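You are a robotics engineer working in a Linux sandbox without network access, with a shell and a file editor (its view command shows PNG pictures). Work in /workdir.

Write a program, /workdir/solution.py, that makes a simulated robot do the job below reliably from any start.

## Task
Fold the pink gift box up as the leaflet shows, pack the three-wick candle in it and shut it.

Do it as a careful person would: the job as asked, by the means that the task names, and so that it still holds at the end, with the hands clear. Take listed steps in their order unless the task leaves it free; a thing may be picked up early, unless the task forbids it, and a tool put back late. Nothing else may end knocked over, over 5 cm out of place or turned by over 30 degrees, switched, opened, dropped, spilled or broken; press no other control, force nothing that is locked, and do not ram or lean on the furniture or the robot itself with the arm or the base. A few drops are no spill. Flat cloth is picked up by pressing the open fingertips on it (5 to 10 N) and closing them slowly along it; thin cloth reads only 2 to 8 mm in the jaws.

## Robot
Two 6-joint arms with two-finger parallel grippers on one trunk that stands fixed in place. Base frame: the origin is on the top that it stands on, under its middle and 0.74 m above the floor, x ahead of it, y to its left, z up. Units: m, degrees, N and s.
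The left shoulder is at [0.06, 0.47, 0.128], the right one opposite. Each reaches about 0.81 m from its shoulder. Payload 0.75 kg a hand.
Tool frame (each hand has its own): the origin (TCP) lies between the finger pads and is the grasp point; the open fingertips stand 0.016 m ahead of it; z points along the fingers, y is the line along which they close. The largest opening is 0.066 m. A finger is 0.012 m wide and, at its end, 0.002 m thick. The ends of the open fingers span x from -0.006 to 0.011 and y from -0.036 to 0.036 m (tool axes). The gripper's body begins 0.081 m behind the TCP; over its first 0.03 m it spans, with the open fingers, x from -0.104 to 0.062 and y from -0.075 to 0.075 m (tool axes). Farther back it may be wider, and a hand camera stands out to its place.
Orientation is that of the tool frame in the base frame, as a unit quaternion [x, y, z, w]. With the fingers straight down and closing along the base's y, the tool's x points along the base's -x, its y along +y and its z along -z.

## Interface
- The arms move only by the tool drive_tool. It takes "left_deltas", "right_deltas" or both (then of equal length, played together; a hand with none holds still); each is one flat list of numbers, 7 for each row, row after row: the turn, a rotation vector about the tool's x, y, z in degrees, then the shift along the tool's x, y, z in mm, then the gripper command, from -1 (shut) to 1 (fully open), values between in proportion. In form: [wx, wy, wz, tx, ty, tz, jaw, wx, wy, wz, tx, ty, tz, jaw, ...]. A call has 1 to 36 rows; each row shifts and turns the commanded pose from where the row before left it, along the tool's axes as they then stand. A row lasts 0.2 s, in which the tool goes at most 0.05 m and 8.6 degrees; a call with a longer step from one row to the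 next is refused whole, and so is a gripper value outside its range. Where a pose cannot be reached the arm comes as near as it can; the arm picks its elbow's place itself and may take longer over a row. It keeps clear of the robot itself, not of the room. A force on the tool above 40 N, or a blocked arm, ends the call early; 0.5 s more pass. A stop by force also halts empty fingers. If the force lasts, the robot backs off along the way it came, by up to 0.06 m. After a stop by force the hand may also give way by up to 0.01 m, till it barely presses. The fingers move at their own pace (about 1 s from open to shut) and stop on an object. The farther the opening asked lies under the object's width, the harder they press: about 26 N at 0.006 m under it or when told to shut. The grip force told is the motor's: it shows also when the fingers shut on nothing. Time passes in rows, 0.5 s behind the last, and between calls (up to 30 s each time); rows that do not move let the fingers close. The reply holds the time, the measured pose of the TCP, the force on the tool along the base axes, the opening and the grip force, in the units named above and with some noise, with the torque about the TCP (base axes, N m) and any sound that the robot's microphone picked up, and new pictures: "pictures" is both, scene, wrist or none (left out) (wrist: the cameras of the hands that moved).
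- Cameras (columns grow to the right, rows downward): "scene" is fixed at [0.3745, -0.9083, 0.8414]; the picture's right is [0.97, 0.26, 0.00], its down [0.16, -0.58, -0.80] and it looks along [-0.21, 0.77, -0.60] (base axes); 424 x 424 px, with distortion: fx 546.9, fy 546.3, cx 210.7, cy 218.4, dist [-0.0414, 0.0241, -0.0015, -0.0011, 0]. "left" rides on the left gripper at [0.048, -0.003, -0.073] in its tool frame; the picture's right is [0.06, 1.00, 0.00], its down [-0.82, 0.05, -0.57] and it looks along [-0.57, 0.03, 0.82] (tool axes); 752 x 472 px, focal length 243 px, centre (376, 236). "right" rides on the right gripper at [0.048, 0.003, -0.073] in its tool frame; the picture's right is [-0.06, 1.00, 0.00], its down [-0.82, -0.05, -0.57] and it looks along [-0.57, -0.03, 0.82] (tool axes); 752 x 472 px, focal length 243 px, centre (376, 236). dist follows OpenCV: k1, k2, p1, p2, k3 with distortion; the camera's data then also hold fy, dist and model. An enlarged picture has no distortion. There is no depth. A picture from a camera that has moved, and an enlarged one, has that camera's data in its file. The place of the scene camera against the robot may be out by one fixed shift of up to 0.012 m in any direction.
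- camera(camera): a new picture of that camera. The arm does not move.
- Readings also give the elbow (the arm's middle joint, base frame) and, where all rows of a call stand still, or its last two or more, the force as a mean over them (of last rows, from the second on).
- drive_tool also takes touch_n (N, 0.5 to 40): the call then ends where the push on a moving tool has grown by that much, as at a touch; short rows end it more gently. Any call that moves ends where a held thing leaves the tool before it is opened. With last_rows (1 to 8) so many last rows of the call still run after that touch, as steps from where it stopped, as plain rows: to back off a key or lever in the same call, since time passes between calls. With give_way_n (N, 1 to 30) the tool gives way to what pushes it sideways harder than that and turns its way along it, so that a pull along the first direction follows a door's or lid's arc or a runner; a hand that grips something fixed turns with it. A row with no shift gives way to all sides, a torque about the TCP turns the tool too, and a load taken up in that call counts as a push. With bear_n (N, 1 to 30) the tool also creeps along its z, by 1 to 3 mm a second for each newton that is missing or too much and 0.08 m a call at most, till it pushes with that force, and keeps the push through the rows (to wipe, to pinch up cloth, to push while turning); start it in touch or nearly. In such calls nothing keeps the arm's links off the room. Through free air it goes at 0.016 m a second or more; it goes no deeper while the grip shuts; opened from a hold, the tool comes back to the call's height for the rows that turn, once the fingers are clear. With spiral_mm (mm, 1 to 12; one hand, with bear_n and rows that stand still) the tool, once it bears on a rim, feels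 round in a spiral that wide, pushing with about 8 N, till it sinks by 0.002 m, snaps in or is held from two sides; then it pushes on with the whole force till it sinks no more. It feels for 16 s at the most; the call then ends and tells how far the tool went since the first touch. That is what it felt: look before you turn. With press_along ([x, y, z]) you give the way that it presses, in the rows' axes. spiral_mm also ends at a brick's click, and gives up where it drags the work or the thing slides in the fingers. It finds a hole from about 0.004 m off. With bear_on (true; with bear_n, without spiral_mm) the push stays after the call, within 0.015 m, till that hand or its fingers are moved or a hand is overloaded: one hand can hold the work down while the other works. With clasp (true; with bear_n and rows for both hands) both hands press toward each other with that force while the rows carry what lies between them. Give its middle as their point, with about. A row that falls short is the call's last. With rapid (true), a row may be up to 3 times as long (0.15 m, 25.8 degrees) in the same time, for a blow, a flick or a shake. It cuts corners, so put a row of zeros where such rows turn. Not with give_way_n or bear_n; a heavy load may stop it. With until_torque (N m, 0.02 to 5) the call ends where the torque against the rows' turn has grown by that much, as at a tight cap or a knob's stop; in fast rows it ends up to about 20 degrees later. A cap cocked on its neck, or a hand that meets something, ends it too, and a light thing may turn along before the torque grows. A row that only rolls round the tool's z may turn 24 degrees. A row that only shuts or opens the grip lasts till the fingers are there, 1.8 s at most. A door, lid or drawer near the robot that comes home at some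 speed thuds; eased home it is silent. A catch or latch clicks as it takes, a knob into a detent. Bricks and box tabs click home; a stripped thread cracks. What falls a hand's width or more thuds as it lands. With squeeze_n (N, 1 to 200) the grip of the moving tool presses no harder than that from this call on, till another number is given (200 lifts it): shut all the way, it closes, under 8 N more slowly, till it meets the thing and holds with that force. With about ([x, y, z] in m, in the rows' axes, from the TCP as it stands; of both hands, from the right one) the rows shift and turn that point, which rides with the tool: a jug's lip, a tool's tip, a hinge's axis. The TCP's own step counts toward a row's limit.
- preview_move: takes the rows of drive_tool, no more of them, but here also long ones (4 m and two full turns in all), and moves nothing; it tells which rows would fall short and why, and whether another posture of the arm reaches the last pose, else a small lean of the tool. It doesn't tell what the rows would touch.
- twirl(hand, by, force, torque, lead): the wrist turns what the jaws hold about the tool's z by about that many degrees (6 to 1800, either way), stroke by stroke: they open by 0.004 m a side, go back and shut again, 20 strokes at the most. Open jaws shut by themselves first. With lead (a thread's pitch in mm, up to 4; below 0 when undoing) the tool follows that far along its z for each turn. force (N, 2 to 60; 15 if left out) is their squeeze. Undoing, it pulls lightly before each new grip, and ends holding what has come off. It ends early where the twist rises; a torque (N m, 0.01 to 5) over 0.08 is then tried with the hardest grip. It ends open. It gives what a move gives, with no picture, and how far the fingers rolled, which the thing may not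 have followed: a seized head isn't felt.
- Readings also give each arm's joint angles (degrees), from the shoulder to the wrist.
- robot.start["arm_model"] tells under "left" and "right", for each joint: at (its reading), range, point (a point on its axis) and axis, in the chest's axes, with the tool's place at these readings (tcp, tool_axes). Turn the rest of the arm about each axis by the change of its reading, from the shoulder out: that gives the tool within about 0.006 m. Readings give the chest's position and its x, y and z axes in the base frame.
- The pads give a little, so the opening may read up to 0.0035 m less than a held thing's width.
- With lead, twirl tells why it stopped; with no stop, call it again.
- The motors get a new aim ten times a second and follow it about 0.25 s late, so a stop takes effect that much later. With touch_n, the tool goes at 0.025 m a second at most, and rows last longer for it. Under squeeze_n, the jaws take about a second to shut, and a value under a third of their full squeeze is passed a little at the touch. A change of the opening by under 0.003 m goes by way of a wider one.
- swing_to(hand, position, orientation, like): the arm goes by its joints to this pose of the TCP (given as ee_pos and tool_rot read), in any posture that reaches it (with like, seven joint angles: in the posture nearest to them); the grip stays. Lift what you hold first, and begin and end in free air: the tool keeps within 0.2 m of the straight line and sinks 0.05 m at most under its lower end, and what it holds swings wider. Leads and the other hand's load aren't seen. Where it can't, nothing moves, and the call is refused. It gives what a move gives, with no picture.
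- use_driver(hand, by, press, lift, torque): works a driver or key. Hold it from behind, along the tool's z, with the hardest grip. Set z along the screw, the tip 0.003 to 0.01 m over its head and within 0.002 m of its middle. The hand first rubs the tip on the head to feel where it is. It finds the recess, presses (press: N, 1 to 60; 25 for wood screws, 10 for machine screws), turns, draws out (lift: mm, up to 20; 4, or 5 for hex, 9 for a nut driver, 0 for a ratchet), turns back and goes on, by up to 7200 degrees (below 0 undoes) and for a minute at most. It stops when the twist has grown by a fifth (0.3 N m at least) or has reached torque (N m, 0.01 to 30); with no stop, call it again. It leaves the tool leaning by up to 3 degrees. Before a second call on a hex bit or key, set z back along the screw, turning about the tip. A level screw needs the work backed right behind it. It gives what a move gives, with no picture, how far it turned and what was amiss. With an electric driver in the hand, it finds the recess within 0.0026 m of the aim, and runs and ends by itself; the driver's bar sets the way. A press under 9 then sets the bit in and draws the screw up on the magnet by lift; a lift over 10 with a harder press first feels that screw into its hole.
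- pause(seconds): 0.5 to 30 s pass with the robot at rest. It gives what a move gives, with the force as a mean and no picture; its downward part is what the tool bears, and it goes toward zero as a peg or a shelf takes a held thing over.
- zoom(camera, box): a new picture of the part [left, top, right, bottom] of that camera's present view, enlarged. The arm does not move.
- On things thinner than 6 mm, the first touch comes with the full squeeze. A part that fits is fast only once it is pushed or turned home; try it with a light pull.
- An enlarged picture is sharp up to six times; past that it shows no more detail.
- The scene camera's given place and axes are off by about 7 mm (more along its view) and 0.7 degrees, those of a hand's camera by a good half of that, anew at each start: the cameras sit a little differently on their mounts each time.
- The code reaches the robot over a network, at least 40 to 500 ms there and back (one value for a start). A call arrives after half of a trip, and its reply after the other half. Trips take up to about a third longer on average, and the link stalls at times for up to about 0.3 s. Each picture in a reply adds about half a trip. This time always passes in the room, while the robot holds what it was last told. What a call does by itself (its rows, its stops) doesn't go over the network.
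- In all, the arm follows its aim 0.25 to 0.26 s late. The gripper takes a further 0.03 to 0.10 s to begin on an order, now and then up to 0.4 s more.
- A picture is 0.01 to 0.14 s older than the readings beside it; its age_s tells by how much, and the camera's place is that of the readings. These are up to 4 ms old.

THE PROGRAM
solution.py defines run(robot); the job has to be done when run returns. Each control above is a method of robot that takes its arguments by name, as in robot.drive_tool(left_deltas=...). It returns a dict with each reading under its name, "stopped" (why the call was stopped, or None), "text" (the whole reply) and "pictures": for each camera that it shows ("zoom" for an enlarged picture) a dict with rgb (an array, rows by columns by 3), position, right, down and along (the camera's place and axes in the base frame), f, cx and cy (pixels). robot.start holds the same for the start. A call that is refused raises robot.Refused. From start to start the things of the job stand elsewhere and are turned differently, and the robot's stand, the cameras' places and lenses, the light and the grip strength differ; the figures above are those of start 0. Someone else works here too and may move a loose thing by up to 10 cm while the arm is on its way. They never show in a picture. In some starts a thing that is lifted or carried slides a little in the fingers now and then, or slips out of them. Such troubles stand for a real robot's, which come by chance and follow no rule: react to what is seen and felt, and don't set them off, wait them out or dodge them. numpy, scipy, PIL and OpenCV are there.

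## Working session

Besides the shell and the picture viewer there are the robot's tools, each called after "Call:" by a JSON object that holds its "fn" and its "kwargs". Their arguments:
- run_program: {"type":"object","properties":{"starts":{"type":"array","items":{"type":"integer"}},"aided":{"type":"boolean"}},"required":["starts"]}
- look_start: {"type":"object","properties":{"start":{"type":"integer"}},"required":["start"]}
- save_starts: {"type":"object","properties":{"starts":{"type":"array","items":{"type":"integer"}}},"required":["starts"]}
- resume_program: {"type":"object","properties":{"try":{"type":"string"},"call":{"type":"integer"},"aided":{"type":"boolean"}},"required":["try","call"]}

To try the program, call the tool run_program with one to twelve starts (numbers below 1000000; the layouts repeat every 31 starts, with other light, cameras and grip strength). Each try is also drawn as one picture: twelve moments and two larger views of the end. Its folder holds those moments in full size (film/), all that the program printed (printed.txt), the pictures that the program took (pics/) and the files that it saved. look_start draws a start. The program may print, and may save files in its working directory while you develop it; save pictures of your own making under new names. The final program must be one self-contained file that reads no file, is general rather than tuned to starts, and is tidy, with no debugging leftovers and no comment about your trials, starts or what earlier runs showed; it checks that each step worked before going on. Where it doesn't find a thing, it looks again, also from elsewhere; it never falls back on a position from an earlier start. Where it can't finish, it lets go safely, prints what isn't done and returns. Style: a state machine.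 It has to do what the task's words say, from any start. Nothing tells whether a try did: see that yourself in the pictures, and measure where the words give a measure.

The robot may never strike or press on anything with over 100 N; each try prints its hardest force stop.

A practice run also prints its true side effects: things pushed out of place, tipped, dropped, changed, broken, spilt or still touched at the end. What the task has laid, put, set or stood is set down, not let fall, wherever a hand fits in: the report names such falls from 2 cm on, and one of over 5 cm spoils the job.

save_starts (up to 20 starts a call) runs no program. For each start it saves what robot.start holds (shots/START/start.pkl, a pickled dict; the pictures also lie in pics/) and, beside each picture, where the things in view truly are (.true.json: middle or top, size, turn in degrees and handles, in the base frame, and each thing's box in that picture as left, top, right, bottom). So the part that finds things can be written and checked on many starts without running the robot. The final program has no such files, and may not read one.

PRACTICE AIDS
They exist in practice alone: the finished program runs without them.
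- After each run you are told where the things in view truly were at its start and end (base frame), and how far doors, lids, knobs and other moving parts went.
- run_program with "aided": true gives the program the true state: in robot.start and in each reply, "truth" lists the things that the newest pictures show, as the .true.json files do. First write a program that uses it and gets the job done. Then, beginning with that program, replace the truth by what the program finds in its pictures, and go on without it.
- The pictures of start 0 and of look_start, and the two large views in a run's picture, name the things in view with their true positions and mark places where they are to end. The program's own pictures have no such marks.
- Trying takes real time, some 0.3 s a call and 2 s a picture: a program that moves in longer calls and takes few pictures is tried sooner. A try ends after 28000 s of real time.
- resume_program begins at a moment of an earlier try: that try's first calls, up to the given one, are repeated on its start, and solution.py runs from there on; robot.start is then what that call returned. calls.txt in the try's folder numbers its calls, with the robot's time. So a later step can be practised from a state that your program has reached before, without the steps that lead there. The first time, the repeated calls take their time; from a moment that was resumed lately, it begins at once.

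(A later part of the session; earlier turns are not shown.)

```bash
cd /workdir && cat src/a_base.py src/b_box.py src/d_rig.py
```

```text
"""Folds the pink gift box, packs the three-wick candle in it and shuts it.

Lengths are in mm, angles in degrees (joint angles in radians), forces in N. The box frame has its origin under
the middle of the box's floor, u toward the front wall and v toward the left wall. Moves are written for the left
hand and mirrored for the right one.
"""
import re
from collections import Counter
from contextlib import contextmanager
from dataclasses import dataclass, replace

import cv2
import numpy as np
from scipy.optimize import least_squares
from scipy.spatial.transform import Rotation

LEFT, RIGHT = 'left', 'right'
HANDS = (LEFT, RIGHT)
SIDE = {LEFT: 1, RIGHT: -1}
OTHER = {LEFT: RIGHT, RIGHT: LEFT}
X, Y, Z = np.eye(3)
rad, deg, norm = np.radians, np.degrees, np.linalg.norm


class Trouble(Exception):
    """A step did not go as it should."""


# ---------------------------------------------------------------------------------------------------- geometry

def sin(angle):
    return np.sin(rad(angle))


def cos(angle):
    return np.cos(rad(angle))


def vec(*parts):
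    return np.array(parts, float)


def unit(vectors):
    return vectors / (norm(vectors, axis=-1, keepdims=True) + 1e-12)


def rot(vector):
    """The matrix of a rotation vector given in radians."""
    return cv2.Rodrigues(np.asarray(vector, float))[0]


def rotvec(matrix):
    return Rotation.from_matrix(matrix).as_rotvec()


def pose(axes=np.eye(3), origin=(0, 0, 0)):
    frame = np.eye(4)
    frame[:3, :3], frame[:3, 3] = axes, origin
    return frame


def place(x, y, turn):
    """A frame that lies on the table."""
    return pose(rot(Z * rad(turn)), (x, y, 0))


def heading(frame):
    return deg(np.arctan2(frame[1, 0], frame[0, 0]))


def inverse(frame):
    return pose(frame[:3, :3].T, -frame[:3, :3].T @ frame[:3, 3])


def carry(frame, points):
    return np.asarray(points, float) @ frame[:3, :3].T + frame[:3, 3]


def nudged(frame, step):
    """The frame shifted by step[:3] and turned about its own origin by step[3:] degrees."""
    return pose(rot(rad(step[3:])) @ frame[:3, :3], frame[:3, 3] + step[:3])


def offset(frame, start):
    """The step by which start is nudged into frame."""
    return np.r_[frame[:3, 3] - start[:3, 3], deg(rotvec(frame[:3, :3] @ start[:3, :3].T))]


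# --------------------------------------------------------------------------------------------------- arm model

SHOULDER = {hand: vec(60, 470 * SIDE[hand], 128) for hand in HANDS}
FLANGE = np.array([[0., 0, 1], [0, 1, 0], [-1, 0, 0]])
TIP = vec(4.5, 0, 16)
STIFFNESS = vec(43, 265, 227, 10.4, 37, 10.4)
FRICTION = rad([[-.2, -1.7, -.8, -.2, -.2, -.25], [.2, -.15, .3, .2, .3, .2]])


def forward(hand, q):
    upper = rot(Z * q[0]) @ rot(Y * q[1])
    fore = upper @ rot(Y * (q[2] - np.pi / 2))
    wrist = fore @ rot(X * q[3]) @ rot(Y * q[4]) @ rot(X * q[5])
    return pose(wrist @ FLANGE, SHOULDER[hand] + upper @ (60, 0, 300) + fore[:, 0] * 300 + wrist[:, 0] * 200)


def postures(hand, tool):
    """The joint angles that reach a pose of the tool: with the wrist bent down, and with it bent up."""
    wrist = tool[:3, 3] - 200 * tool[:3, 2] - SHOULDER[hand]
    upper, crook = np.hypot(60, 300), np.arctan2(60, 300)
    reach = min(norm(wrist), upper + 299.9)
    waist = np.arctan2(wrist[1], wrist[0])
    shoulder = (np.arctan2(norm(wrist[:2]), wrist[2]) - crook
                - np.arccos((upper ** 2 + reach ** 2 - 300 ** 2) / (2 * upper * reach)))
    elbow = np.pi + crook - np.arccos((upper ** 2 + 300 ** 2 - reach ** 2) / (2 * upper * 300))
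    m = (rot(Z * waist) @ rot(Y * (shoulder + elbow - np.pi / 2))).T @ tool[:3, :3] @ FLANGE.T
    return [vec(waist, shoulder, elbow, np.arctan2(s * m[1, 0], -s * m[2, 0]),
                s * np.arccos(np.clip(m[0, 0], -1, 1)), np.arctan2(s * m[0, 1], s * m[0, 2])) for s in (1, -1)]


def nearest_posture(hand, tool, near):
    return min(postures(hand, tool), key=lambda q: abs(q - near).sum())


def jacobian(hand, q):
    """Motion of the fingertips (m, radians) for a radian of each joint."""
    tool = forward(hand, q)
    columns = []
    for step in np.eye(6) * 1e-5:
        change = (forward(hand, q + step) - tool) * 1e5
        spin = change[:3, :3] @ tool[:3, :3].T
        columns.append([*carry(change, TIP) / 1000, spin[2, 1], spin[0, 2], spin[1, 0]])
    return np.array(columns).T


# --------------------------------------------------------------------------------------------------- box model

def box_panels():
    """For each panel: its parent, a point of its crease, the way it points from there and its outline, all flat."""
    def both_halves(half):
        return half + [(u, -v) for u, v in half[::-1]]

    panels = {
        'floor': (None, (0, 0), (1, 0), both_halves([(54, 88.3), (-54, 88.3)])),
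        'front': ('floor', (54, 0), (1, 0), both_halves([(96, 2), (97.5, 6), (101, 9.5), (106, 11), (106, 85.3),
                                                         (54, 85.3)])),
        'back': ('floor', (-54, 0), (-1, 0), both_halves([(-54, 85.3), (-107, 85.3)])),
        'lid': ('back', (-107, 0), (-1, 0), both_halves([(-107, 77), (-211.7, 77)])),
        'tuck': ('lid', (-211.7, 0), (-1, 0), both_halves([(-211.7, 73.3), (-236, 73.3), (-244, 71.5),
                                                           (-251.5, 66.5), (-256, 60), (-258, 52)]))}
    ear = [(56.5, 85), (103.8, 85), (102.3, 109), (88.3, 134), (60, 134), (56.5, 130.5)]
    wing = [(-109.5, 77), (-110.5, 85), (-114, 92), (-120, 99), (-128, 106), (-140, 114), (-153, 121.3),
            (-189, 121.3), (-204.5, 77)]
    inner = [(50.5, 148.1), (48, 198), (38, 198), (38, 201), (18, 201), (18, 198)]
    for side, sign in SIDE.items():
        for name, parent, crease, outline in (
                ('front ear', 'front', 85, ear),
                ('back ear', 'back', 85, [(-u, v) for u, v in ear[::-1]]),
                ('wing', 'lid', 77, wing),
                ('outer', 'floor', 88.3, [(55, 88.3), (55, 141.3), (-55, 141.3), (-55, 88.3)]),
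                ('top', f'{side} outer', 141.3, [(50.5, 141.3), (50.5, 148.1), (-50.5, 148.1), (-50.5, 141.3)]),
                ('inner', f'{side} top', 148.1, inner + [(-u, v) for u, v in inner[::-1]])):
            panels[f'{side} {name}'] = (parent, (0, crease * sign), (0, sign),
                                        [(u, v * sign) for u, v in outline[::sign]])
    return panels


PANELS = box_panels()
NAMES = list(PANELS)
CREASES = NAMES[1:]
FLAT = dict.fromkeys(CREASES, 0.)
CREASE_POINT = np.array([(*point, 1.5) for _, point, _, _ in PANELS.values()])
CREASE_AXIS = np.array([(way[1], -way[0], 0.) for _, _, way, _ in PANELS.values()])
PARENT = [NAMES.index(parent or 'floor') for parent, *_ in PANELS.values()]
CANDLE = vec(125, 52, 34)


def folded(angles):
    """For each panel, the frame that takes its flat outline to its place in the box frame."""
    frames = [np.eye(4)]
    for k, name in enumerate(CREASES, 1):
        turn = rot(CREASE_AXIS[k] * rad(angles[name]))
        frames.append(frames[PARENT[k]] @ pose(turn, CREASE_POINT[k] - turn @ CREASE_POINT[k]))
    return np.array(frames)


def panel_chart():
    """The number of the panel at each half millimetre of the flat blank; -1 beside it."""
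    chart = np.full((1200, 1200), -1, 'i2')
    for k, (*_, outline) in enumerate(PANELS.values()):
        cv2.fillPoly(chart, [np.round(np.array(outline)[:, ::-1] * 2 + 600).astype('i4')], k)
    return chart


CHART = panel_chart()


def panel_at(points):
    index = np.clip(np.round(points[..., :2] * 2 + 600), 0, 1199).astype(int)
    return CHART[index[..., 0], index[..., 1]]


def along_outline(outline, spacing):
    """Evenly spread points of a counter-clockwise outline, and the outward normal at each."""
    points, normals = [], []
    for start, end in zip(np.array(outline, float), np.roll(outline, -1, 0)):
        count = max(1, round(norm(end - start) / spacing))
        points += [(*start + (end - start) * (k + .5) / count, 0) for k in range(count)]
        normals += [np.cross((*unit(end - start), 0), Z)] * count
    return np.array(points), np.array(normals)


def rim_samples():
    """Points on all panels' rims: place, normal, panel, and the crease that they lie on (0 on a cut edge)."""
    samples = []
    for k, (*_, outline) in enumerate(PANELS.values()):
        points, normals = along_outline(outline, 4)
        beside = panel_at(points + .8 * normals)
        crease = [k if j == PARENT[k] else j if j > 0 and PARENT[j] == k else 0 for j in beside]
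        samples.append((points, normals, np.full(len(points), k), crease))
    return [np.concatenate(column) for column in zip(*samples)]


def turned_by():
    """Table of which crease (column) moves which panel (row)."""
    table = np.eye(len(NAMES))
    for k in range(1, len(NAMES)):
        table[k] += table[PARENT[k]]
    return table[:, 1:]


RIM, RIM_NORMAL, RIM_PANEL, RIM_CREASE = rim_samples()
TURNED_BY = turned_by()
FACE = np.array([(u, v, 1.5) for u in range(-250, 110, 14) for v in range(-196, 200, 14)])
FACE = FACE[panel_at(FACE) >= 0]


@dataclass
class Box:
    """Where the box is, and how far each crease is folded."""
    frame: np.ndarray
    angles: dict

    def bent(self, angles):
        return Box(self.frame, {**self.angles, **angles})

    def panels(self):
        return self.frame @ folded(self.angles)

    def face_points(self):
        return on_panels(self.panels()[panel_at(FACE)], FACE)


def apart(frame, other):
    """By about how much the box's walls stand elsewhere in one frame than in the other."""
    return norm(offset(frame, other) * (1, 1, 0, 0, 0, 2))


def on_panels(frames, points):
    return np.einsum('nij,nj->ni', frames[:, :3, :3], points) + frames[:, :3, 3]


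# ------------------------------------------------------------------------------------------------------ motion

FULL_GRIP = 200


def tool_axes(along, toward):
    """Tool axes with z along the first vector and x as near as can be to the second."""
    z = unit(np.asarray(along, float))
    x = unit(toward - z * (z @ toward))
    return np.column_stack([x, np.cross(z, x), z])


def lean(frontward, outward, camera=180):
    """Fingers down, the wrist leaning to the front and outward, the hand's camera on the side of this azimuth."""
    return tool_axes((-np.tan(rad(frontward)), -np.tan(rad(outward)), -1), vec(cos(camera), sin(camera), 0))


def slant(azimuth, tilt, roll):
    """Fingers down, the wrist leaning toward an azimuth, then rolled from where the camera is on that side."""
    return rot(Z * rad(azimuth)) @ rot(Y * rad(tilt)) @ np.diag([1., -1, -1]) @ rot(Z * rad(roll))


@dataclass
class Aim:
    """The place between the fingertips, the tool's axes, the opening, and the force and torque (N m) to exert."""
    point: np.ndarray
    axes: np.ndarray
    gap: float
    push: np.ndarray = (0, 0, 0)
    twist: np.ndarray = (0, 0, 0)

    def __post_init__(self):
        self.point, self.push, self.twist = vec(*self.point), vec(*self.push), vec(*self.twist)

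    def tool(self):
        return pose(self.axes, self.point - self.axes @ TIP)

    def but(self, **changes):
        return replace(self, **changes)

    def by(self, *shift):
        return self.but(point=self.point + shift)

    def drawn_back(self, distance):
        return self.by(*-distance * self.axes[:, 2])

    def pressing(self, force):
        return self.but(push=-force * Z, twist=(0, 0, 0))

    def toward(self, other, share):
        point, gap, push, twist = (getattr(self, name) * (1 - share) + getattr(other, name) * share
                                   for name in ('point', 'gap', 'push', 'twist'))
        return Aim(point, self.axes @ rot(rotvec(self.axes.T @ other.axes) * share), gap, push, twist)

    def of(self, hand):
        """The same aim for that hand: mirrored if it is the right one."""
        mirror = np.diag([1., SIDE[hand], 1])
        return Aim(mirror @ self.point, mirror @ self.axes @ mirror, self.gap, mirror @ self.push,
                   SIDE[hand] * mirror @ self.twist)

    def within(self, frame):
        axes = frame[:3, :3]
        return Aim(carry(frame, self.point), axes @ self.axes, self.gap, axes @ self.push, axes @ self.twist)

    def rows_to(self, other, step, turn):
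        """How many rows the way to the other aim takes."""
        return int(np.ceil(max(1, norm(other.point - self.point) / step, norm(other.push - self.push) / 2,
                               abs(other.gap - self.gap) / max(step / 2, 5),
                               deg(norm(rotvec(self.axes.T @ other.axes))) / turn)))


class Arm:
    """One arm: its readings, how they are off, and what it was last told."""

    def __init__(self, hand, start):
        self.hand = hand
        self.bias, self.shift, self.friction = np.zeros(6), np.zeros(3), FRICTION.copy()
        self.take(start)
        self.mount = inverse(self.reading) @ given_camera(start['pictures'][hand])
        self.settle(min(66, self.opening))

    def take(self, reply):
        hand, sign = self.hand, -SIDE[self.hand]
        self.reading = pose(Rotation.from_quat(reply[f'{hand}_tool_rot']).as_matrix(),
                            np.array(reply[f'{hand}_ee_pos']) * 1000)
        angles = rad(np.delete(reply[f'{hand}_joint angles'], 2)) * (sign, 1, 1, sign, 1, sign)
        self.q = nearest_posture(hand, self.reading, angles)
        self.opening = reply[f'{hand}_opening'] * 1000

    def tool(self, q):
        """The true pose of the tool at these joint readings."""
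        return pose(origin=self.shift) @ forward(self.hand, q + self.bias)

    def halt(self):
        """After a stop the robot holds the arm where it stands, with an allowance for its sag."""
        self.command = forward(self.hand, self.q + FRICTION.mean(0))

    def settle(self, gap):
        """Takes the place where the arm stands for its aim."""
        self.halt()
        self.goal, self.lead, self.aim = self.q, np.full(6, .5), self.aim_at(self.q, gap)

    def aim_at(self, q, gap):
        tool = self.tool(q)
        return Aim(carry(tool, TIP), tool[:3, :3], gap)

    def joints_for(self, aim, near):
        return nearest_posture(self.hand, pose(origin=-self.shift) @ aim.tool(), near + self.bias) - self.bias

    def step_to(self, aim):
        """The change of the commanded pose that brings the soft joints to the aim against friction and load."""
        q = self.joints_for(aim, self.goal)
        motion = jacobian(self.hand, q)
        self.lead = np.clip(self.lead + (q - self.goal) / rad(.12), 0, 1)
        if aim.push[2] < -4.5:
            self.lead[1:3] = motion[2, 1:3] < 0
        low, high = self.friction
        before = self.command
        self.goal, self.aim = q, aim
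        self.command = forward(self.hand, q + low + (high - low) * self.lead
                               + motion.T @ np.r_[aim.push, aim.twist] / STIFFNESS)
        return inverse(before) @ self.command

    def learn_friction(self, goals):
        """After a free move through these goals, moves the friction's limits by what each joint fell short."""
        run = np.zeros(6)
        for change in np.diff(goals, axis=0):
            run = np.where(change * run < 0, 0, run) + change
        short = np.clip(self.goal - self.q, -rad(.6), rad(.6))
        for joint in np.flatnonzero(abs(run) > rad(1)):
            self.friction[int(run[joint] > 0), joint] += .4 * short[joint]


class Mover:
    """Moves the arms through aims that are given in a working frame, as for the left hand."""

    def __init__(self, robot):
        self.robot = robot
        self.arms = {hand: Arm(hand, robot.start) for hand in HANDS}
        self.frame = np.eye(4)
        self.heard = ''
        self.stops = 0

    def call(self, control, **arguments):
        try:
            reply = getattr(self.robot, control)(**arguments)
        except self.robot.Refused as refusal:
            raise Trouble(f'{control} was refused: {refusal}')
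        for hand, arm in self.arms.items():
            if f'{hand}_ee_pos' in reply:
                arm.take(reply)
            if reply['stopped']:
                arm.halt()
        self.heard += ''.join(line for line in reply['text'].split('\n') if 'heard' in line)
        return reply

    def after_stop(self, reason, gaps, free):
        """Takes up the work again after a stop of the hands with these openings; tells whether the stop was harmless."""
        for hand, gap in gaps.items():
            self.arms[hand].settle(gap)
        harmless = 'left the tool' in reason
        self.stops += .4 if harmless else 9 if free else 3
        if self.stops > 8:
            raise Trouble(reason)
        for hand, arm in self.arms.items():
            if arm.aim.push.any():
                self.play({hand: [arm.aim]})
        return harmless

    def now(self, hand):
        return self.arms[hand].aim.within(inverse(self.frame)).of(hand)

    def reached(self, hand):
        """Where the hand truly is, as an aim."""
        arm = self.arms[hand]
        return arm.aim_at(arm.q, arm.opening).within(inverse(self.frame)).of(hand)

    def placed(self, hand, aim):
        return aim.of(hand).within(self.frame)

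    def swing(self, hand, aim, wrist_up=False):
        """Goes to a pose in free air by the joints."""
        arm, aim, sign = self.arms[hand], self.placed(hand, aim), -SIDE[hand]
        options = postures(hand, aim.tool())
        q = arm.joints_for(aim, options[1] if wrist_up else min(options, key=lambda option: abs(option[3])))
        command = forward(hand, q)
        while reason := self.call('swing_to', hand=hand, position=(command[:3, 3] / 1000).tolist(),
                                  orientation=Rotation.from_matrix(command[:3, :3]).as_quat().tolist(),
                                  like=np.insert(deg(q) * (sign, 1, 1, sign, 1, sign), 2, 0).tolist())['stopped']:
            self.after_stop(reason, {hand: arm.aim.gap}, free=True)
        arm.command, arm.goal, arm.lead, arm.aim = command, q, np.full(6, .5), aim.but(gap=arm.aim.gap)

    def path(self, hand, aims, step=25, turn=6):
        """One aim in the base frame for each row of the way through the aims."""
        way, start = [], self.arms[hand].aim
        for aim in aims:
            end = self.placed(hand, aim)
            count = start.rows_to(end, step, turn)
            way += [start.toward(end, (k + 1) / count) for k in range(count)]
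            start = end
        return way

    def play(self, ways, free=False, **options):
        """Drives each hand along its way; after a stop, goes on from where the hands stand."""
        length = max(map(len, ways.values()))
        ways = {hand: way + way[-1:] * (length - len(way)) for hand, way in ways.items()}
        rows, origin = {hand: [] for hand in ways}, []
        goals = {hand: [self.arms[hand].goal] for hand in ways}
        for index in range(length):
            steps = {hand: self.arms[hand].step_to(way[index]) for hand, way in ways.items()}
            parts = 1 + int(max(max(norm(s[:3, 3]) / 48, deg(norm(rotvec(s[:3, :3]))) / 8.4) for s in steps.values()))
            origin += [index] * parts
            for hand, step in steps.items():
                turn, jaw = rotvec(step[:3, :3]) / parts, np.clip(ways[hand][index].gap / 33 - 1, -1, 1)
                rows[hand] += [[*deg(turn), *rot(-turn * k) @ step[:3, 3] / parts, jaw] for k in range(parts)]
                goals[hand].append(self.arms[hand].goal)
        for first in range(0, len(origin), 36):
            reply = self.call('drive_tool', **options,
                              **{f'{hand}_deltas': np.ravel(rows[hand][first:first + 36]).tolist() for hand in ways})
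            if reply['stopped']:
                row = re.search(r'row (\d+)', reply['stopped'])
                index = origin[min(first + int(row[1]) - 1, len(origin) - 1)] if row else length - 1
                harmless = self.after_stop(reply['stopped'], {hand: way[index].gap for hand, way in ways.items()}, free)
                if index + 1 == length and not harmless:
                    return reply
                return self.play({hand: way[index + 1:] or way[-1:] for hand, way in ways.items()}, **options)
        for hand in ways if free else ():
            self.arms[hand].learn_friction(goals[hand])
        return reply

    def go(self, hand, *aims, step=25, turn=6, **options):
        return self.play({hand: self.path(hand, aims, step, turn)}, **options)

    def go_both(self, aims, step=25, free=False):
        self.play({hand: self.path(hand, [aim], step) for hand, aim in aims.items()}, free)

    def glide(self, hand, *aims):
        """Goes through free air, easing in at the end."""
        *way, end = self.path(hand, aims, 30, 7)
        last = way[-1] if way else self.arms[hand].aim
        self.play({hand: way + [last.toward(end, share) for share in (.6, .9, 1)]}, free=True)

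    def work(self, hand, *aims, step=8, turn=4):
        """Moves one hand while the other, which holds the card, takes up its push."""
        way, holder = self.path(hand, aims, step, turn), self.arms[OTHER[hand]].aim
        counter = [-.8 * aim.push * (1, 1, 0) for aim in way]
        self.play({hand: way, OTHER[hand]: [
            holder.but(push=force + holder.push * Z, twist=np.cross(aim.point - holder.point, force) * Z / 1000)
            for aim, force in zip(way, counter)]})

    def ride(self, aims, goal):
        """Slides the box, which the hands hold at these aims, from the working frame to the goal."""
        start, step = self.frame, offset(goal, self.frame)
        count = 1 + int(max(norm(step[:3]) / 14, abs(step[5]) / 4,
                            *(self.now(hand).rows_to(aim, 14, 4) for hand, aim in aims.items())))
        ways = {hand: [self.now(hand).toward(aim, share).of(hand).within(nudged(start, step * share))
                       for share in np.linspace(0, 1, count + 1)[1:]] for hand, aim in aims.items()}
        self.frame = goal
        self.play(ways)

    def touch(self, hand, aim):
        """Goes down from the aim until a fingertip stands."""
        depth = 0
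        while depth > -7:
            self.go(hand, aim.by(0, 0, depth).pressing(5), step=4)
            before, depth = depth, self.reached(hand).point[2] - aim.point[2]
            if depth > before - 1.2:
                return
        raise Trouble('the fingertip found nothing to stand on')

    def lift_off(self, hand, rise, *then):
        """Takes the push off a fingertip where it has got to, lifts it, and goes on by these shifts."""
        aim = self.now(hand).pressing(0)
        aim = aim.but(point=(*self.reached(hand).point[:2], aim.point[2]))
        self.go(hand, aim, aim.by(0, 0, 12), step=12)
        self.go(hand, aim.by(0, 0, rise), *(aim.by(0, 0, rise).by(*shift) for shift in then))
```

```bash
cd /workdir && sed -n 1,380p src/f_steps.py
```

```text
# ----------------------------------------------------------------------------------------- steps: the flat blank

WALLS = {'front': 1, 'back': -1}
STATION = {'front': place(172, -10, 8), 'back': place(217, -45, 48)}
BENCH = place(215, 0, 0)
TOURS = ([Aim((30, 150, 120), lean(0, 25, 90), 66), Aim((-10, 140, 105), lean(-15, 33, 55), 66),
          Aim((50, 135, 110), lean(20, 15, 120), 66), Aim((0, 135, 115), lean(3, 6, 175), 66),
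          Aim((0, 140, 100), lean(-14, 25, 215), 66)],
         [Aim((40, 140, 100), lean(22, 30, 110), 66), Aim((30, 125, 90), lean(0, 5, 150), 66),
          Aim((-10, 130, 85), lean(10, 40, 190), 66), Aim((10, 120, 90), lean(-12, 15, 225), 66),
          Aim((20, 125, 100), lean(4, 30, 262), 66)])


def find_blank(rig):
    rig.rest(*sorted(HANDS, key=lambda hand: rig.now(hand).point[1]))
    middle = Box(BENCH, FLAT)
    views = rig.hand_views(HANDS) + [rig.scene_view(middle.face_points(), 200)]
    rig.believe(search_box(middle, views, 208, 180))
    rig.survey(TOURS[min(len(rig.blanks), 1)])


def survey_again(rig):
    rig.survey(TOURS[1])


def drag_blank(rig):
    """Slides the blank to where its front wall is raised, with a fingertip on each side wall."""
    start = heading(rig.frame)
    goal = place(*STATION['front'][:2, 3], start + np.clip(heading(STATION['front']) - start, -60, 60))
    spread = np.clip(125 * np.tan(rad(start + heading(goal)) / 2), -40, 40)
    aims = {hand: Aim((spread * SIDE[hand], 125, 3), lean(20, 8), 0) for hand in HANDS}
    for hand in HANDS:
        rig.swing(hand, aims[hand].by(0, 0, 120))
    rig.confirm(RIGHT)
    rig.go_both({hand: aim.by(0, 0, 12) for hand, aim in aims.items()})
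    pressed = {hand: aim.pressing(5) for hand, aim in aims.items()}
    rig.go_both(pressed, step=6)
    rig.ride(pressed, goal)
    lag = {hand: np.clip(aim.point - rig.reached(hand).point, (-16, -3, 0), (16, 3, 0)) for hand, aim in aims.items()}
    rig.go_both({hand: aim.by(*lag[hand]) for hand, aim in pressed.items()}, step=6)
    ends = {hand: aim.but(point=(*rig.reached(hand).point[:2], 3)) for hand, aim in aims.items()}
    rig.go_both({hand: aim.by(0, 0, 14) for hand, aim in ends.items()}, step=12)
    rig.go_both({hand: aim.by(0, 0, 120) for hand, aim in ends.items()})
    rig.look()


def straddle(pin, tilt, gap=66):
    """The inner fingertip at pin, the outer one gap farther out and raised by tilt."""
    return Aim(pin + vec(0, cos(tilt), sin(tilt)) * gap / 2, tool_axes((0, sin(tilt), -cos(tilt)), -X), gap)


def tip_heights(rig, hand):
    """Heights of the inner and the outer fingertip."""
    aim = rig.reached(hand)
    half = aim.axes[:, 1] * np.sign(aim.axes[1, 1]) * aim.gap / 2
    return aim.point[2] - half[2], aim.point[2] + half[2]


def flip_ear(rig, wall, hand=RIGHT):
    """Pins a flat wall with one finger and turns its ear up by the edge with the other, so that it stays raised."""
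    pin = vec(74 * WALLS[wall], 75, 0)
    aim = straddle(pin + 6.6 * Z, -5.7)
    rig.swing(hand, aim.by(0, 0, 70))
    rig.confirm(hand)
    rig.glide(hand, aim.by(0, 0, 7))
    rig.touch(hand, aim)
    table = tip_heights(rig, hand)[1]
    aim = straddle(pin + (table + 3) * Z, 1)
    rig.go(hand, aim.by(0, 0, 6), step=6, turn=3)
    rig.touch(hand, aim)
    pin[2] = tip_heights(rig, hand)[0]
    level, rig.table_level = deg((table + .2 - pin[2]) / 66), pin[2] - 3
    for attempt in range(2):
        if attempt:
            rig.go(hand, straddle(pin, level).by(0, 0, 40))
            rig.glide(hand, straddle(pin, level).by(0, 0, 7))
            rig.go(hand, straddle(pin, level), step=4)
        rig.go(hand, straddle(pin, level).pressing(8), step=4, turn=1)
        rig.play({hand: [rig.placed(hand, straddle(pin, level, 60).pressing(8).but(gap=40))] * 5}, squeeze_n=4.5)
        gap = rig.arms[hand].opening
        if gap > 50:
            rig.go(hand, *(straddle(pin, tilt, gap - less).pressing(8).but(gap=40) for tilt, less in ((19, 1), (38, 3))),
                   step=3, turn=2.5)
        held, aim = rig.arms[hand].opening >= 46, rig.now(hand).pressing(0).but(gap=66)
        rig.play({hand: [rig.placed(hand, aim.by(0, 0, rise)) for rise in (0, 0, 4, 8)]}, squeeze_n=FULL_GRIP)
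        rig.go(hand, aim.drawn_back(15).by(0, 0, 18), straddle(pin + 60 * Z, 10), step=15)
        if held:
            break
    rig.look({f'{hand} {wall} ear': 19 if held else 8})


def fingertip(corner, axes, gap, side, push=(0, 0, 0)):
    """The aim at which the fingertip on the side v = side has its lowest corner there."""
    point = corner - axes[:, 1] * np.sign(axes[1, 1] * side) * gap / 2 + axes[:, 0] * 5.5 * np.clip(axes[2, 0] * 8, -1, 1)
    return Aim(point, axes, gap, push)


def poke(corner, axes, way, force=0):
    """The aim at which the shut fingertips' corner that leads along the way is there, pushing with that force."""
    return Aim(corner - axes[:, :2] @ (np.clip(way @ axes[:, :2] * 5, -1, 1) * (5.5, 1.5)), axes, 0, force * way)


def wall_ways(wall, angle):
    """The way up a wall at this angle, and the way that it moves as it is raised farther."""
    sign = WALLS[wall]
    return vec(sign * cos(angle), 0, sin(angle)), vec(-sign * sin(angle), 0, cos(angle))


def on_ear(rig, wall, angle, gap=0, force=0):
    """The fingers astride the ear of a wall at this angle; the ear turns as the wall rises, to spare the wrist."""
    up, onward = wall_ways(wall, angle)
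    ear, skew = np.interp(angle, (0, 30, 90, 135, 153), (48, 43, 0, -25, -35)), 26.5 - WALLS[wall] / 2
    along = Y * cos(ear) + onward * sin(ear)
    return Aim(vec(54 * WALLS[wall], 85, 1.5 + rig.table_level) + 24 * up + 14 * along,
               tool_axes(-along * cos(skew) - up * sin(skew), -up), gap).pressing(force)


def raise_wall(rig, wall, hand=RIGHT):
    """Takes a wall by its raised ear and folds it well past upright, so that it springs back to about upright."""
    other, pinch = OTHER[hand], on_ear(rig, wall, 0)

    def under(v, height):
        return fingertip(vec(78 * WALLS[wall], v, rig.table_level + height), pinch.axes, 32, 1)

    rig.swing(hand, under(150, 45), wrist_up=True)
    pin = Aim((5, 0, 4), slant(70, 25, -150 if wall == 'front' else -125), 0)
    rig.swing(other, pin.by(10, 30, 120))
    rig.glide(other, pin.by(0, 0, 60), pin.by(0, 0, 10))
    rig.go(other, pin, pin.pressing(7), step=6)
    rig.confirm(hand)
    rig.glide(hand, under(150, 6))
    rig.go(hand, under(142, 2), under(120, 2.5), pinch.but(gap=20), step=5)
    rig.go(hand, pinch, step=10)
    rig.lift_off(other, 90, (40, 160, 40))
    if rig.arms[hand].opening < .8:
        raise Trouble(f'the ear of the {wall} wall is not between the fingers')
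    rig.go(hand, *(on_ear(rig, wall, angle, force=2) for angle in (15, 30, 45, 60, 75, 90, 105, 120, 130)),
           on_ear(rig, wall, 138, force=4), step=6, turn=4)
    if wall == 'back' and rig.arms[hand].opening > .8:
        return press_back_wall(rig, hand)
    rig.go(hand, *(on_ear(rig, wall, angle, force=force) for angle, force in ((142, 5), (135, 3), (110, 2), (88, 2))),
           step=8, turn=5)
    aim = on_ear(rig, wall, 88, gap=30)
    rig.go(hand, aim, aim.drawn_back(40), aim.drawn_back(45).by(0, 0, 60), step=12)
    rig.look({wall: 72, f'{hand} {wall} ear': 2, f'{other} {wall} ear': 0})


def press_back_wall(rig, hand):
    """Presses the back wall, which this hand holds folded over, on down with both hands, and lets it come back."""
    other = OTHER[hand]
    axes = {hand: lean(-10, 24, 250), other: lean(-6, 16, 205)}

    def on_wall(angle, axes, force=0, off=0):
        up, onward = wall_ways('back', angle)
        return poke(vec(-54, 48, 1.5) + 45 * up - onward * (1.5 + off), axes, onward).pressing(force)

    def following(angle):
        return lean(np.interp(angle, (95, 150), (-33, -10)), np.interp(angle, (95, 150), (0, 24)), 250)

    rig.swing(other, on_wall(136, axes[other]).by(20, 60, 100))
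    rig.glide(other, on_wall(136, axes[other], off=12))
    rig.go(other, on_wall(138, axes[other], 3), step=5)
    aim = rig.now(hand).pressing(0).but(gap=24)
    rig.go(hand, aim, aim.drawn_back(35), aim.drawn_back(45).by(0, 0, 60), step=12)
    rig.swing(hand, on_wall(138, axes[hand]).by(-20, 50, 100))
    rig.glide(hand, on_wall(138, axes[hand], off=10))
    for angle, force in ((150, 6), (158, 9), (152, 2), (164, 9), (150, 3)):
        rig.go_both({each: on_wall(angle, axes[each], force) for each in HANDS}, step=4)
    rig.lift_off(other, 80, (110, 120, 40))
    rig.go(hand, *(on_wall(angle, following(angle), 1) for angle in (135, 120, 105)), on_wall(92, following(92)),
           on_wall(85, following(85), off=12), step=8)
    aim = on_wall(85, following(85), off=20)
    rig.go(hand, aim.by(0, 10, 30), aim.by(-10, 130, 50).but(axes=lean(-15, 0, 250)),
           aim.by(80, 170, 70).but(axes=lean(0, 10, 250)))
    rig.look({'back': 90, f'{hand} back ear': -26, f'{other} back ear': -26})


# ---------------------------------------------------------------------------------------- steps: ears and sides

def let_go(rig):
    hand, rig.holder = rig.holder, None
    if hand:
        aim = rig.now(hand).pressing(0)
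        loose = aim.but(gap=30).by(4, 0, 0)
        rig.go(hand, aim, loose, loose.drawn_back(60).by(4, 0, 0), loose.drawn_back(100).by(30, 50, 0), step=20)
        rig.rest(hand)


def hold(rig, hand, goal=BENCH):
    """Slides the box to the goal and holds it down there: by its front wall or, once it is packed, by a side."""
    late = rig.packed
    grip = Aim((22, 85, 42), lean(25, 0), 0) if late else Aim((54, 38, 29.5), lean(0, 25, 270), 0)
    if rig.holder != hand:
        let_go(rig)
        out = 0 if late else 28 * cos(rig.box.angles['front'])
        astride = grip.by(out, 0, 0).but(gap=30 if late else 44)
        rig.swing(hand, astride.drawn_back(100))
        rig.confirm(hand)
        rig.glide(hand, astride.drawn_back(40), astride)
        rig.go(hand, grip.by(out / 2, 0, 0), step=14)
        if rig.arms[hand].opening < .8:
            raise Trouble('the wall is not between the fingers')
        rig.holder = hand
    elif apart(rig.frame, goal) < 25:
        return
    if not late or apart(rig.frame, goal) > 20:
        rig.ride({hand: grip}, goal)
    rig.go(hand, grip.by(0, 0, -1).pressing(6), step=4)
    rig.look({} if late else {'front': 90})


def slide_to_back_station(rig):
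    """Slides the box to where its lid clears the robot's trunk as the back wall rises."""
    hold(rig, RIGHT, STATION['back'])
    let_go(rig)
    rig.look({'front': 73})


def fold_ear(rig, hand, wall):
    """Pushes an ear in, well past its place, and lets it come back."""
    hold(rig, OTHER[hand])
    up, inward = wall_ways(wall, rig.box.angles[wall])

    def behind(angle, force=0, reach=34, off=5):
        def at(*values):
            return np.interp(angle, (-35, 0, 75, 150), values)

        axes = (lean(at(24, 20, 5, -10), at(15, 15, 22, 14)) if wall == 'front' else
                lean(at(2, 8, 24, 33), at(40, 38, 31, 20), at(235, 220, 203, 180)))
        back = Y * sin(angle) - inward * cos(angle)
        return Aim(vec(54 * WALLS[wall], 85, 1.5) + 22 * up + reach * (Y * cos(angle) + inward * sin(angle)) + off * back,
                   axes, 0, -force * back * (1, 1, 0))

    rig.swing(hand, Aim((60, 160, 110), lean(20, 15), 0))
    if wall == 'front':
        rig.glide(hand, behind(-35, 0, 38, 20).by(0, 0, 60), behind(-35, 0, 38, 15))
    else:
        rig.glide(hand, behind(0, 0, 78, 22).by(60, 0, 30), behind(0, 0, 76, 22).by(0, 0, 10), behind(-35, 0, 70, 12),
                  behind(-35, 0, 40, 12))
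    rig.work(hand, *(behind(angle, .7) for angle in (-30, 0, 30, 60, 90, 115, 135, 150 if wall == 'front' else 160)), step=9)
    rig.work(hand, behind(120), behind(90), behind(80, off=22), step=14)
    rig.go(hand, behind(80, off=40).by(0, 0, 50), behind(80, off=70).by(20, 0, 90))
    rig.look({f'{hand} front ear': 86} if wall == 'front' else {f'{hand} back ear': 78, 'back': 74})


def right_back_wall(rig, hand):
    """Pulls the back wall upright by its ear, so that the ear leaves room for the side to roll over it."""
    hold(rig, OTHER[hand])

    def by_ear(wall, ear, gap, force=0):
        up, onward = wall_ways('back', wall)
        along = Y * cos(ear) + onward * sin(ear)
        return Aim(vec(-54, 85, 1.5) + 33 * up + 27 * along, tool_axes(-up * cos(33) - along * sin(33), -along), gap,
                   force * onward)

    wall, ear = rig.box.angles['back'], rig.box.angles[f'{hand} back ear']
    astride = by_ear(wall, ear, 26)
    rig.swing(hand, astride.drawn_back(80).by(20, 30, 0))
    rig.glide(hand, astride.drawn_back(45), astride)
    rig.go(hand, astride.but(gap=0), step=20)
    if rig.arms[hand].opening < .8:
        raise Trouble('the ear of the back wall is not between the fingers')
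    rig.work(hand, by_ear((wall + 90) / 2, 91, 0, 1), by_ear(94, 91, 0, 2), step=4, turn=3)
    loose = by_ear(92, 86, 24)
    rig.go(hand, loose, loose.drawn_back(50), loose.drawn_back(70).by(10, 60, 10), step=14)
    rig.look({'back': 90, f'{hand} back ear': 79, f'{hand} outer': min(38, rig.box.angles[f'{hand} outer'])})


def on_side(outer, top, inner, reach, force=0, gap=50, side=-1, along=0):
    """A fingertip on the back of a side's inner wall, so far from its crease, with the three creases at these angles."""
    angle = outer + top + inner
    corner = vec(np.interp(angle, (0, 120, 200, 270), (22, 17, 16, 8)),
                 88.3 + 53 * cos(outer) + 6.8 * cos(outer + top) + reach * cos(angle) + 2 * sin(angle),
                 1.5 + 53 * sin(outer) + 6.8 * sin(outer + top) + reach * sin(angle) - 2 * cos(angle))
    axes = lean(np.interp(angle, (30, 80, 190, 250), (12, 26, 25, 19)),
                np.interp(angle, (40, 80, 120, 180, 235), (45, 40, 22, 12, 4)))
    return fingertip(corner, axes, gap, side,
                     force * vec(0, -sin(angle), cos(angle)) + along * vec(0, cos(angle), sin(angle)))


def side_creases(hand, *angles):
    return dict(zip((f'{hand} outer', f'{hand} top', f'{hand} inner'), angles))


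def raise_side(rig, hand):
    """Tips the box by its front wall to get a finger under a side, and folds that side up and over."""
    other = OTHER[hand]
    hold(rig, other)
    lift, shift = (20, 0) if rig.seated else (30, -4)
    grip = rig.now(other)

    def scoop(angle, depth, rise):
        axes = on_side(angle, 0, 0, 0).axes
        return fingertip(vec(22, 88.3 + 110 * cos(angle), 110 * sin(angle) + rise) + axes[:, 2] * depth, axes, 50, 1)

    def tipped(share):
        return grip.by(shift * share, 0, (lift + 1) * share).pressing(6 * (share < .15))

    start = scoop(0, 19, 16)
    rig.swing(hand, start.by(0, 28, 90))
    rig.glide(hand, start.by(0, 28, 4))
    rig.go(other, tipped(1), step=8)
    rig.go(hand, start, step=6)
    way = rig.path(hand, [scoop(8, 18, 12), scoop(16, 17, 7), scoop(24, 16, 2), scoop(32, 15, 0)], 6, 4)
    rig.play({hand: way, other: [rig.placed(other, tipped(share)) for share in np.linspace(1, 0, len(way) + 1)[1:]]})
    rig.work(hand, *(on_side(*stage, gap=40, side=1) for stage in (
        (45, 4, 4, 32, 1), (65, 5, 5, 33, 1), (86, 8, 7, 34, 1), (90, 25, 9, 35, 2), (90, 55, 9, 36, 2))), step=6)
    rig.work(hand, *(on_side(*stage, gap=40, side=1) for stage in ((85, 35, 3, 38), (60, 25, 0, 42), (40, 18, 0, 66))),
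             step=14)
    rig.go(hand, rig.now(hand).by(0, 30, 40))
    rig.look({**side_creases(hand, 46, 23, 2), 'back': 85})


def on_outer_wall(angle, force=0, off=0):
    """The outer fingertip on a side's outer wall at this angle, the inner one over the rest of that side."""
    up, inward = vec(0, cos(angle), sin(angle)), vec(0, -sin(angle), cos(angle))
    return fingertip(vec(16, 88.3, 1.5) + 44 * up - (1.5 + off) * inward, lean(25, np.interp(angle, (45, 90), (40, 25))),
                     66, 1, force * inward)


def roll_side(rig, hand):
    """Rolls a raised side's inner wall over the ears and squeezes it down against the outer wall."""
    hold(rig, OTHER[hand])
    outer, top, inner = (rig.box.angles[name] for name in side_creases(hand, 0, 0, 0))
    if top + inner < 70:
        outer, top = min(outer, 60), min(top, 30)
        way = [on_side(*stage) for stage in ((outer - 15, top - 4, 0, 66), (outer - 5, top - 2, 0, 34), (60, 35, 3, 32, 1),
                                             (86, 50, 6, 33, 1), (90, 70, 10, 35, 2))]
    else:
        way = [on_outer_wall(outer, off=10).drawn_back(45), on_outer_wall(outer, off=8), on_outer_wall((outer + 90) / 2, 1),
               on_outer_wall(90, 2)]
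    rig.swing(hand, way[0].by(0, 20, 50))
    rig.glide(hand, way[0])
    rig.heard = ''
    rig.work(hand, *way[1:], on_side(90, 90, 12, 37, 2, 48), on_side(90, 90, 30, 39, 2, 44), step=6)
    for inner, gap in ((48, 37), (64, 28), (76, 20)):
        rig.go(hand, on_side(90, 90, inner, 40, 2 * cos(inner), gap, along=2 * sin(inner)), step=5)
    close_side(rig, hand)


def close_side(rig, hand):
    """Squeezes the side that is between the fingers shut, and rocks the hand inward to draw its tabs into their slots."""
    aim = on_side(90, 90, 90, 40, 0, 10, along=3)
    for gap in (10, 0):
        rig.go(hand, aim.but(gap=gap), step=5)
    rig.go(hand, aim.but(gap=0, axes=rot(X * rad(11)) @ aim.axes).pressing(4), turn=3)
    aim = rig.now(hand).pressing(0).but(gap=40)
    rig.go(hand, aim, aim.by(0, 0, 90), aim.by(20, 70, 110), step=14)
    rig.pressed.discard(hand)
    rig.look({**side_creases(hand, 90, 81, 98), 'back': 86})


def squeeze_side(rig, hand):
    """Squeezes a side again whose tabs have missed their slots."""
    hold(rig, OTHER[hand])
    aim = on_side(90, 90, 90, 40, 0, 10).but(gap=36)
    rig.swing(hand, aim.by(20, 30, 110))
    rig.glide(hand, aim.by(10, 0, 60), aim)
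    close_side(rig, hand)


def seat_side(rig, hand):
    """Presses on a side's ridge until its tabs click into the floor."""
    aim = Aim((8, 82.5, 57), lean(16, 0, 270), 0)
    if rig.holder == hand:
        let_go(rig)
    rig.swing(hand, aim.by(25, 30, 70))
    rig.confirm(hand)
    rig.glide(hand, aim.by(0, 0, 10))
    for force in (5, 10, 13):
        rig.go(hand, aim.pressing(force), step=4)
        if force > 5 and 'click' in rig.heard:
            break
    rig.lift_off(hand, 50, (30, 60, 30))
    (rig.seated if 'click' in rig.heard else rig.pressed).add(hand)
    rig.look({**side_creases(hand, 90, 90, 90), f'{hand} front ear': 90, f'{hand} back ear': 90})


# ------------------------------------------------------------------------------------------- steps: the candle
```

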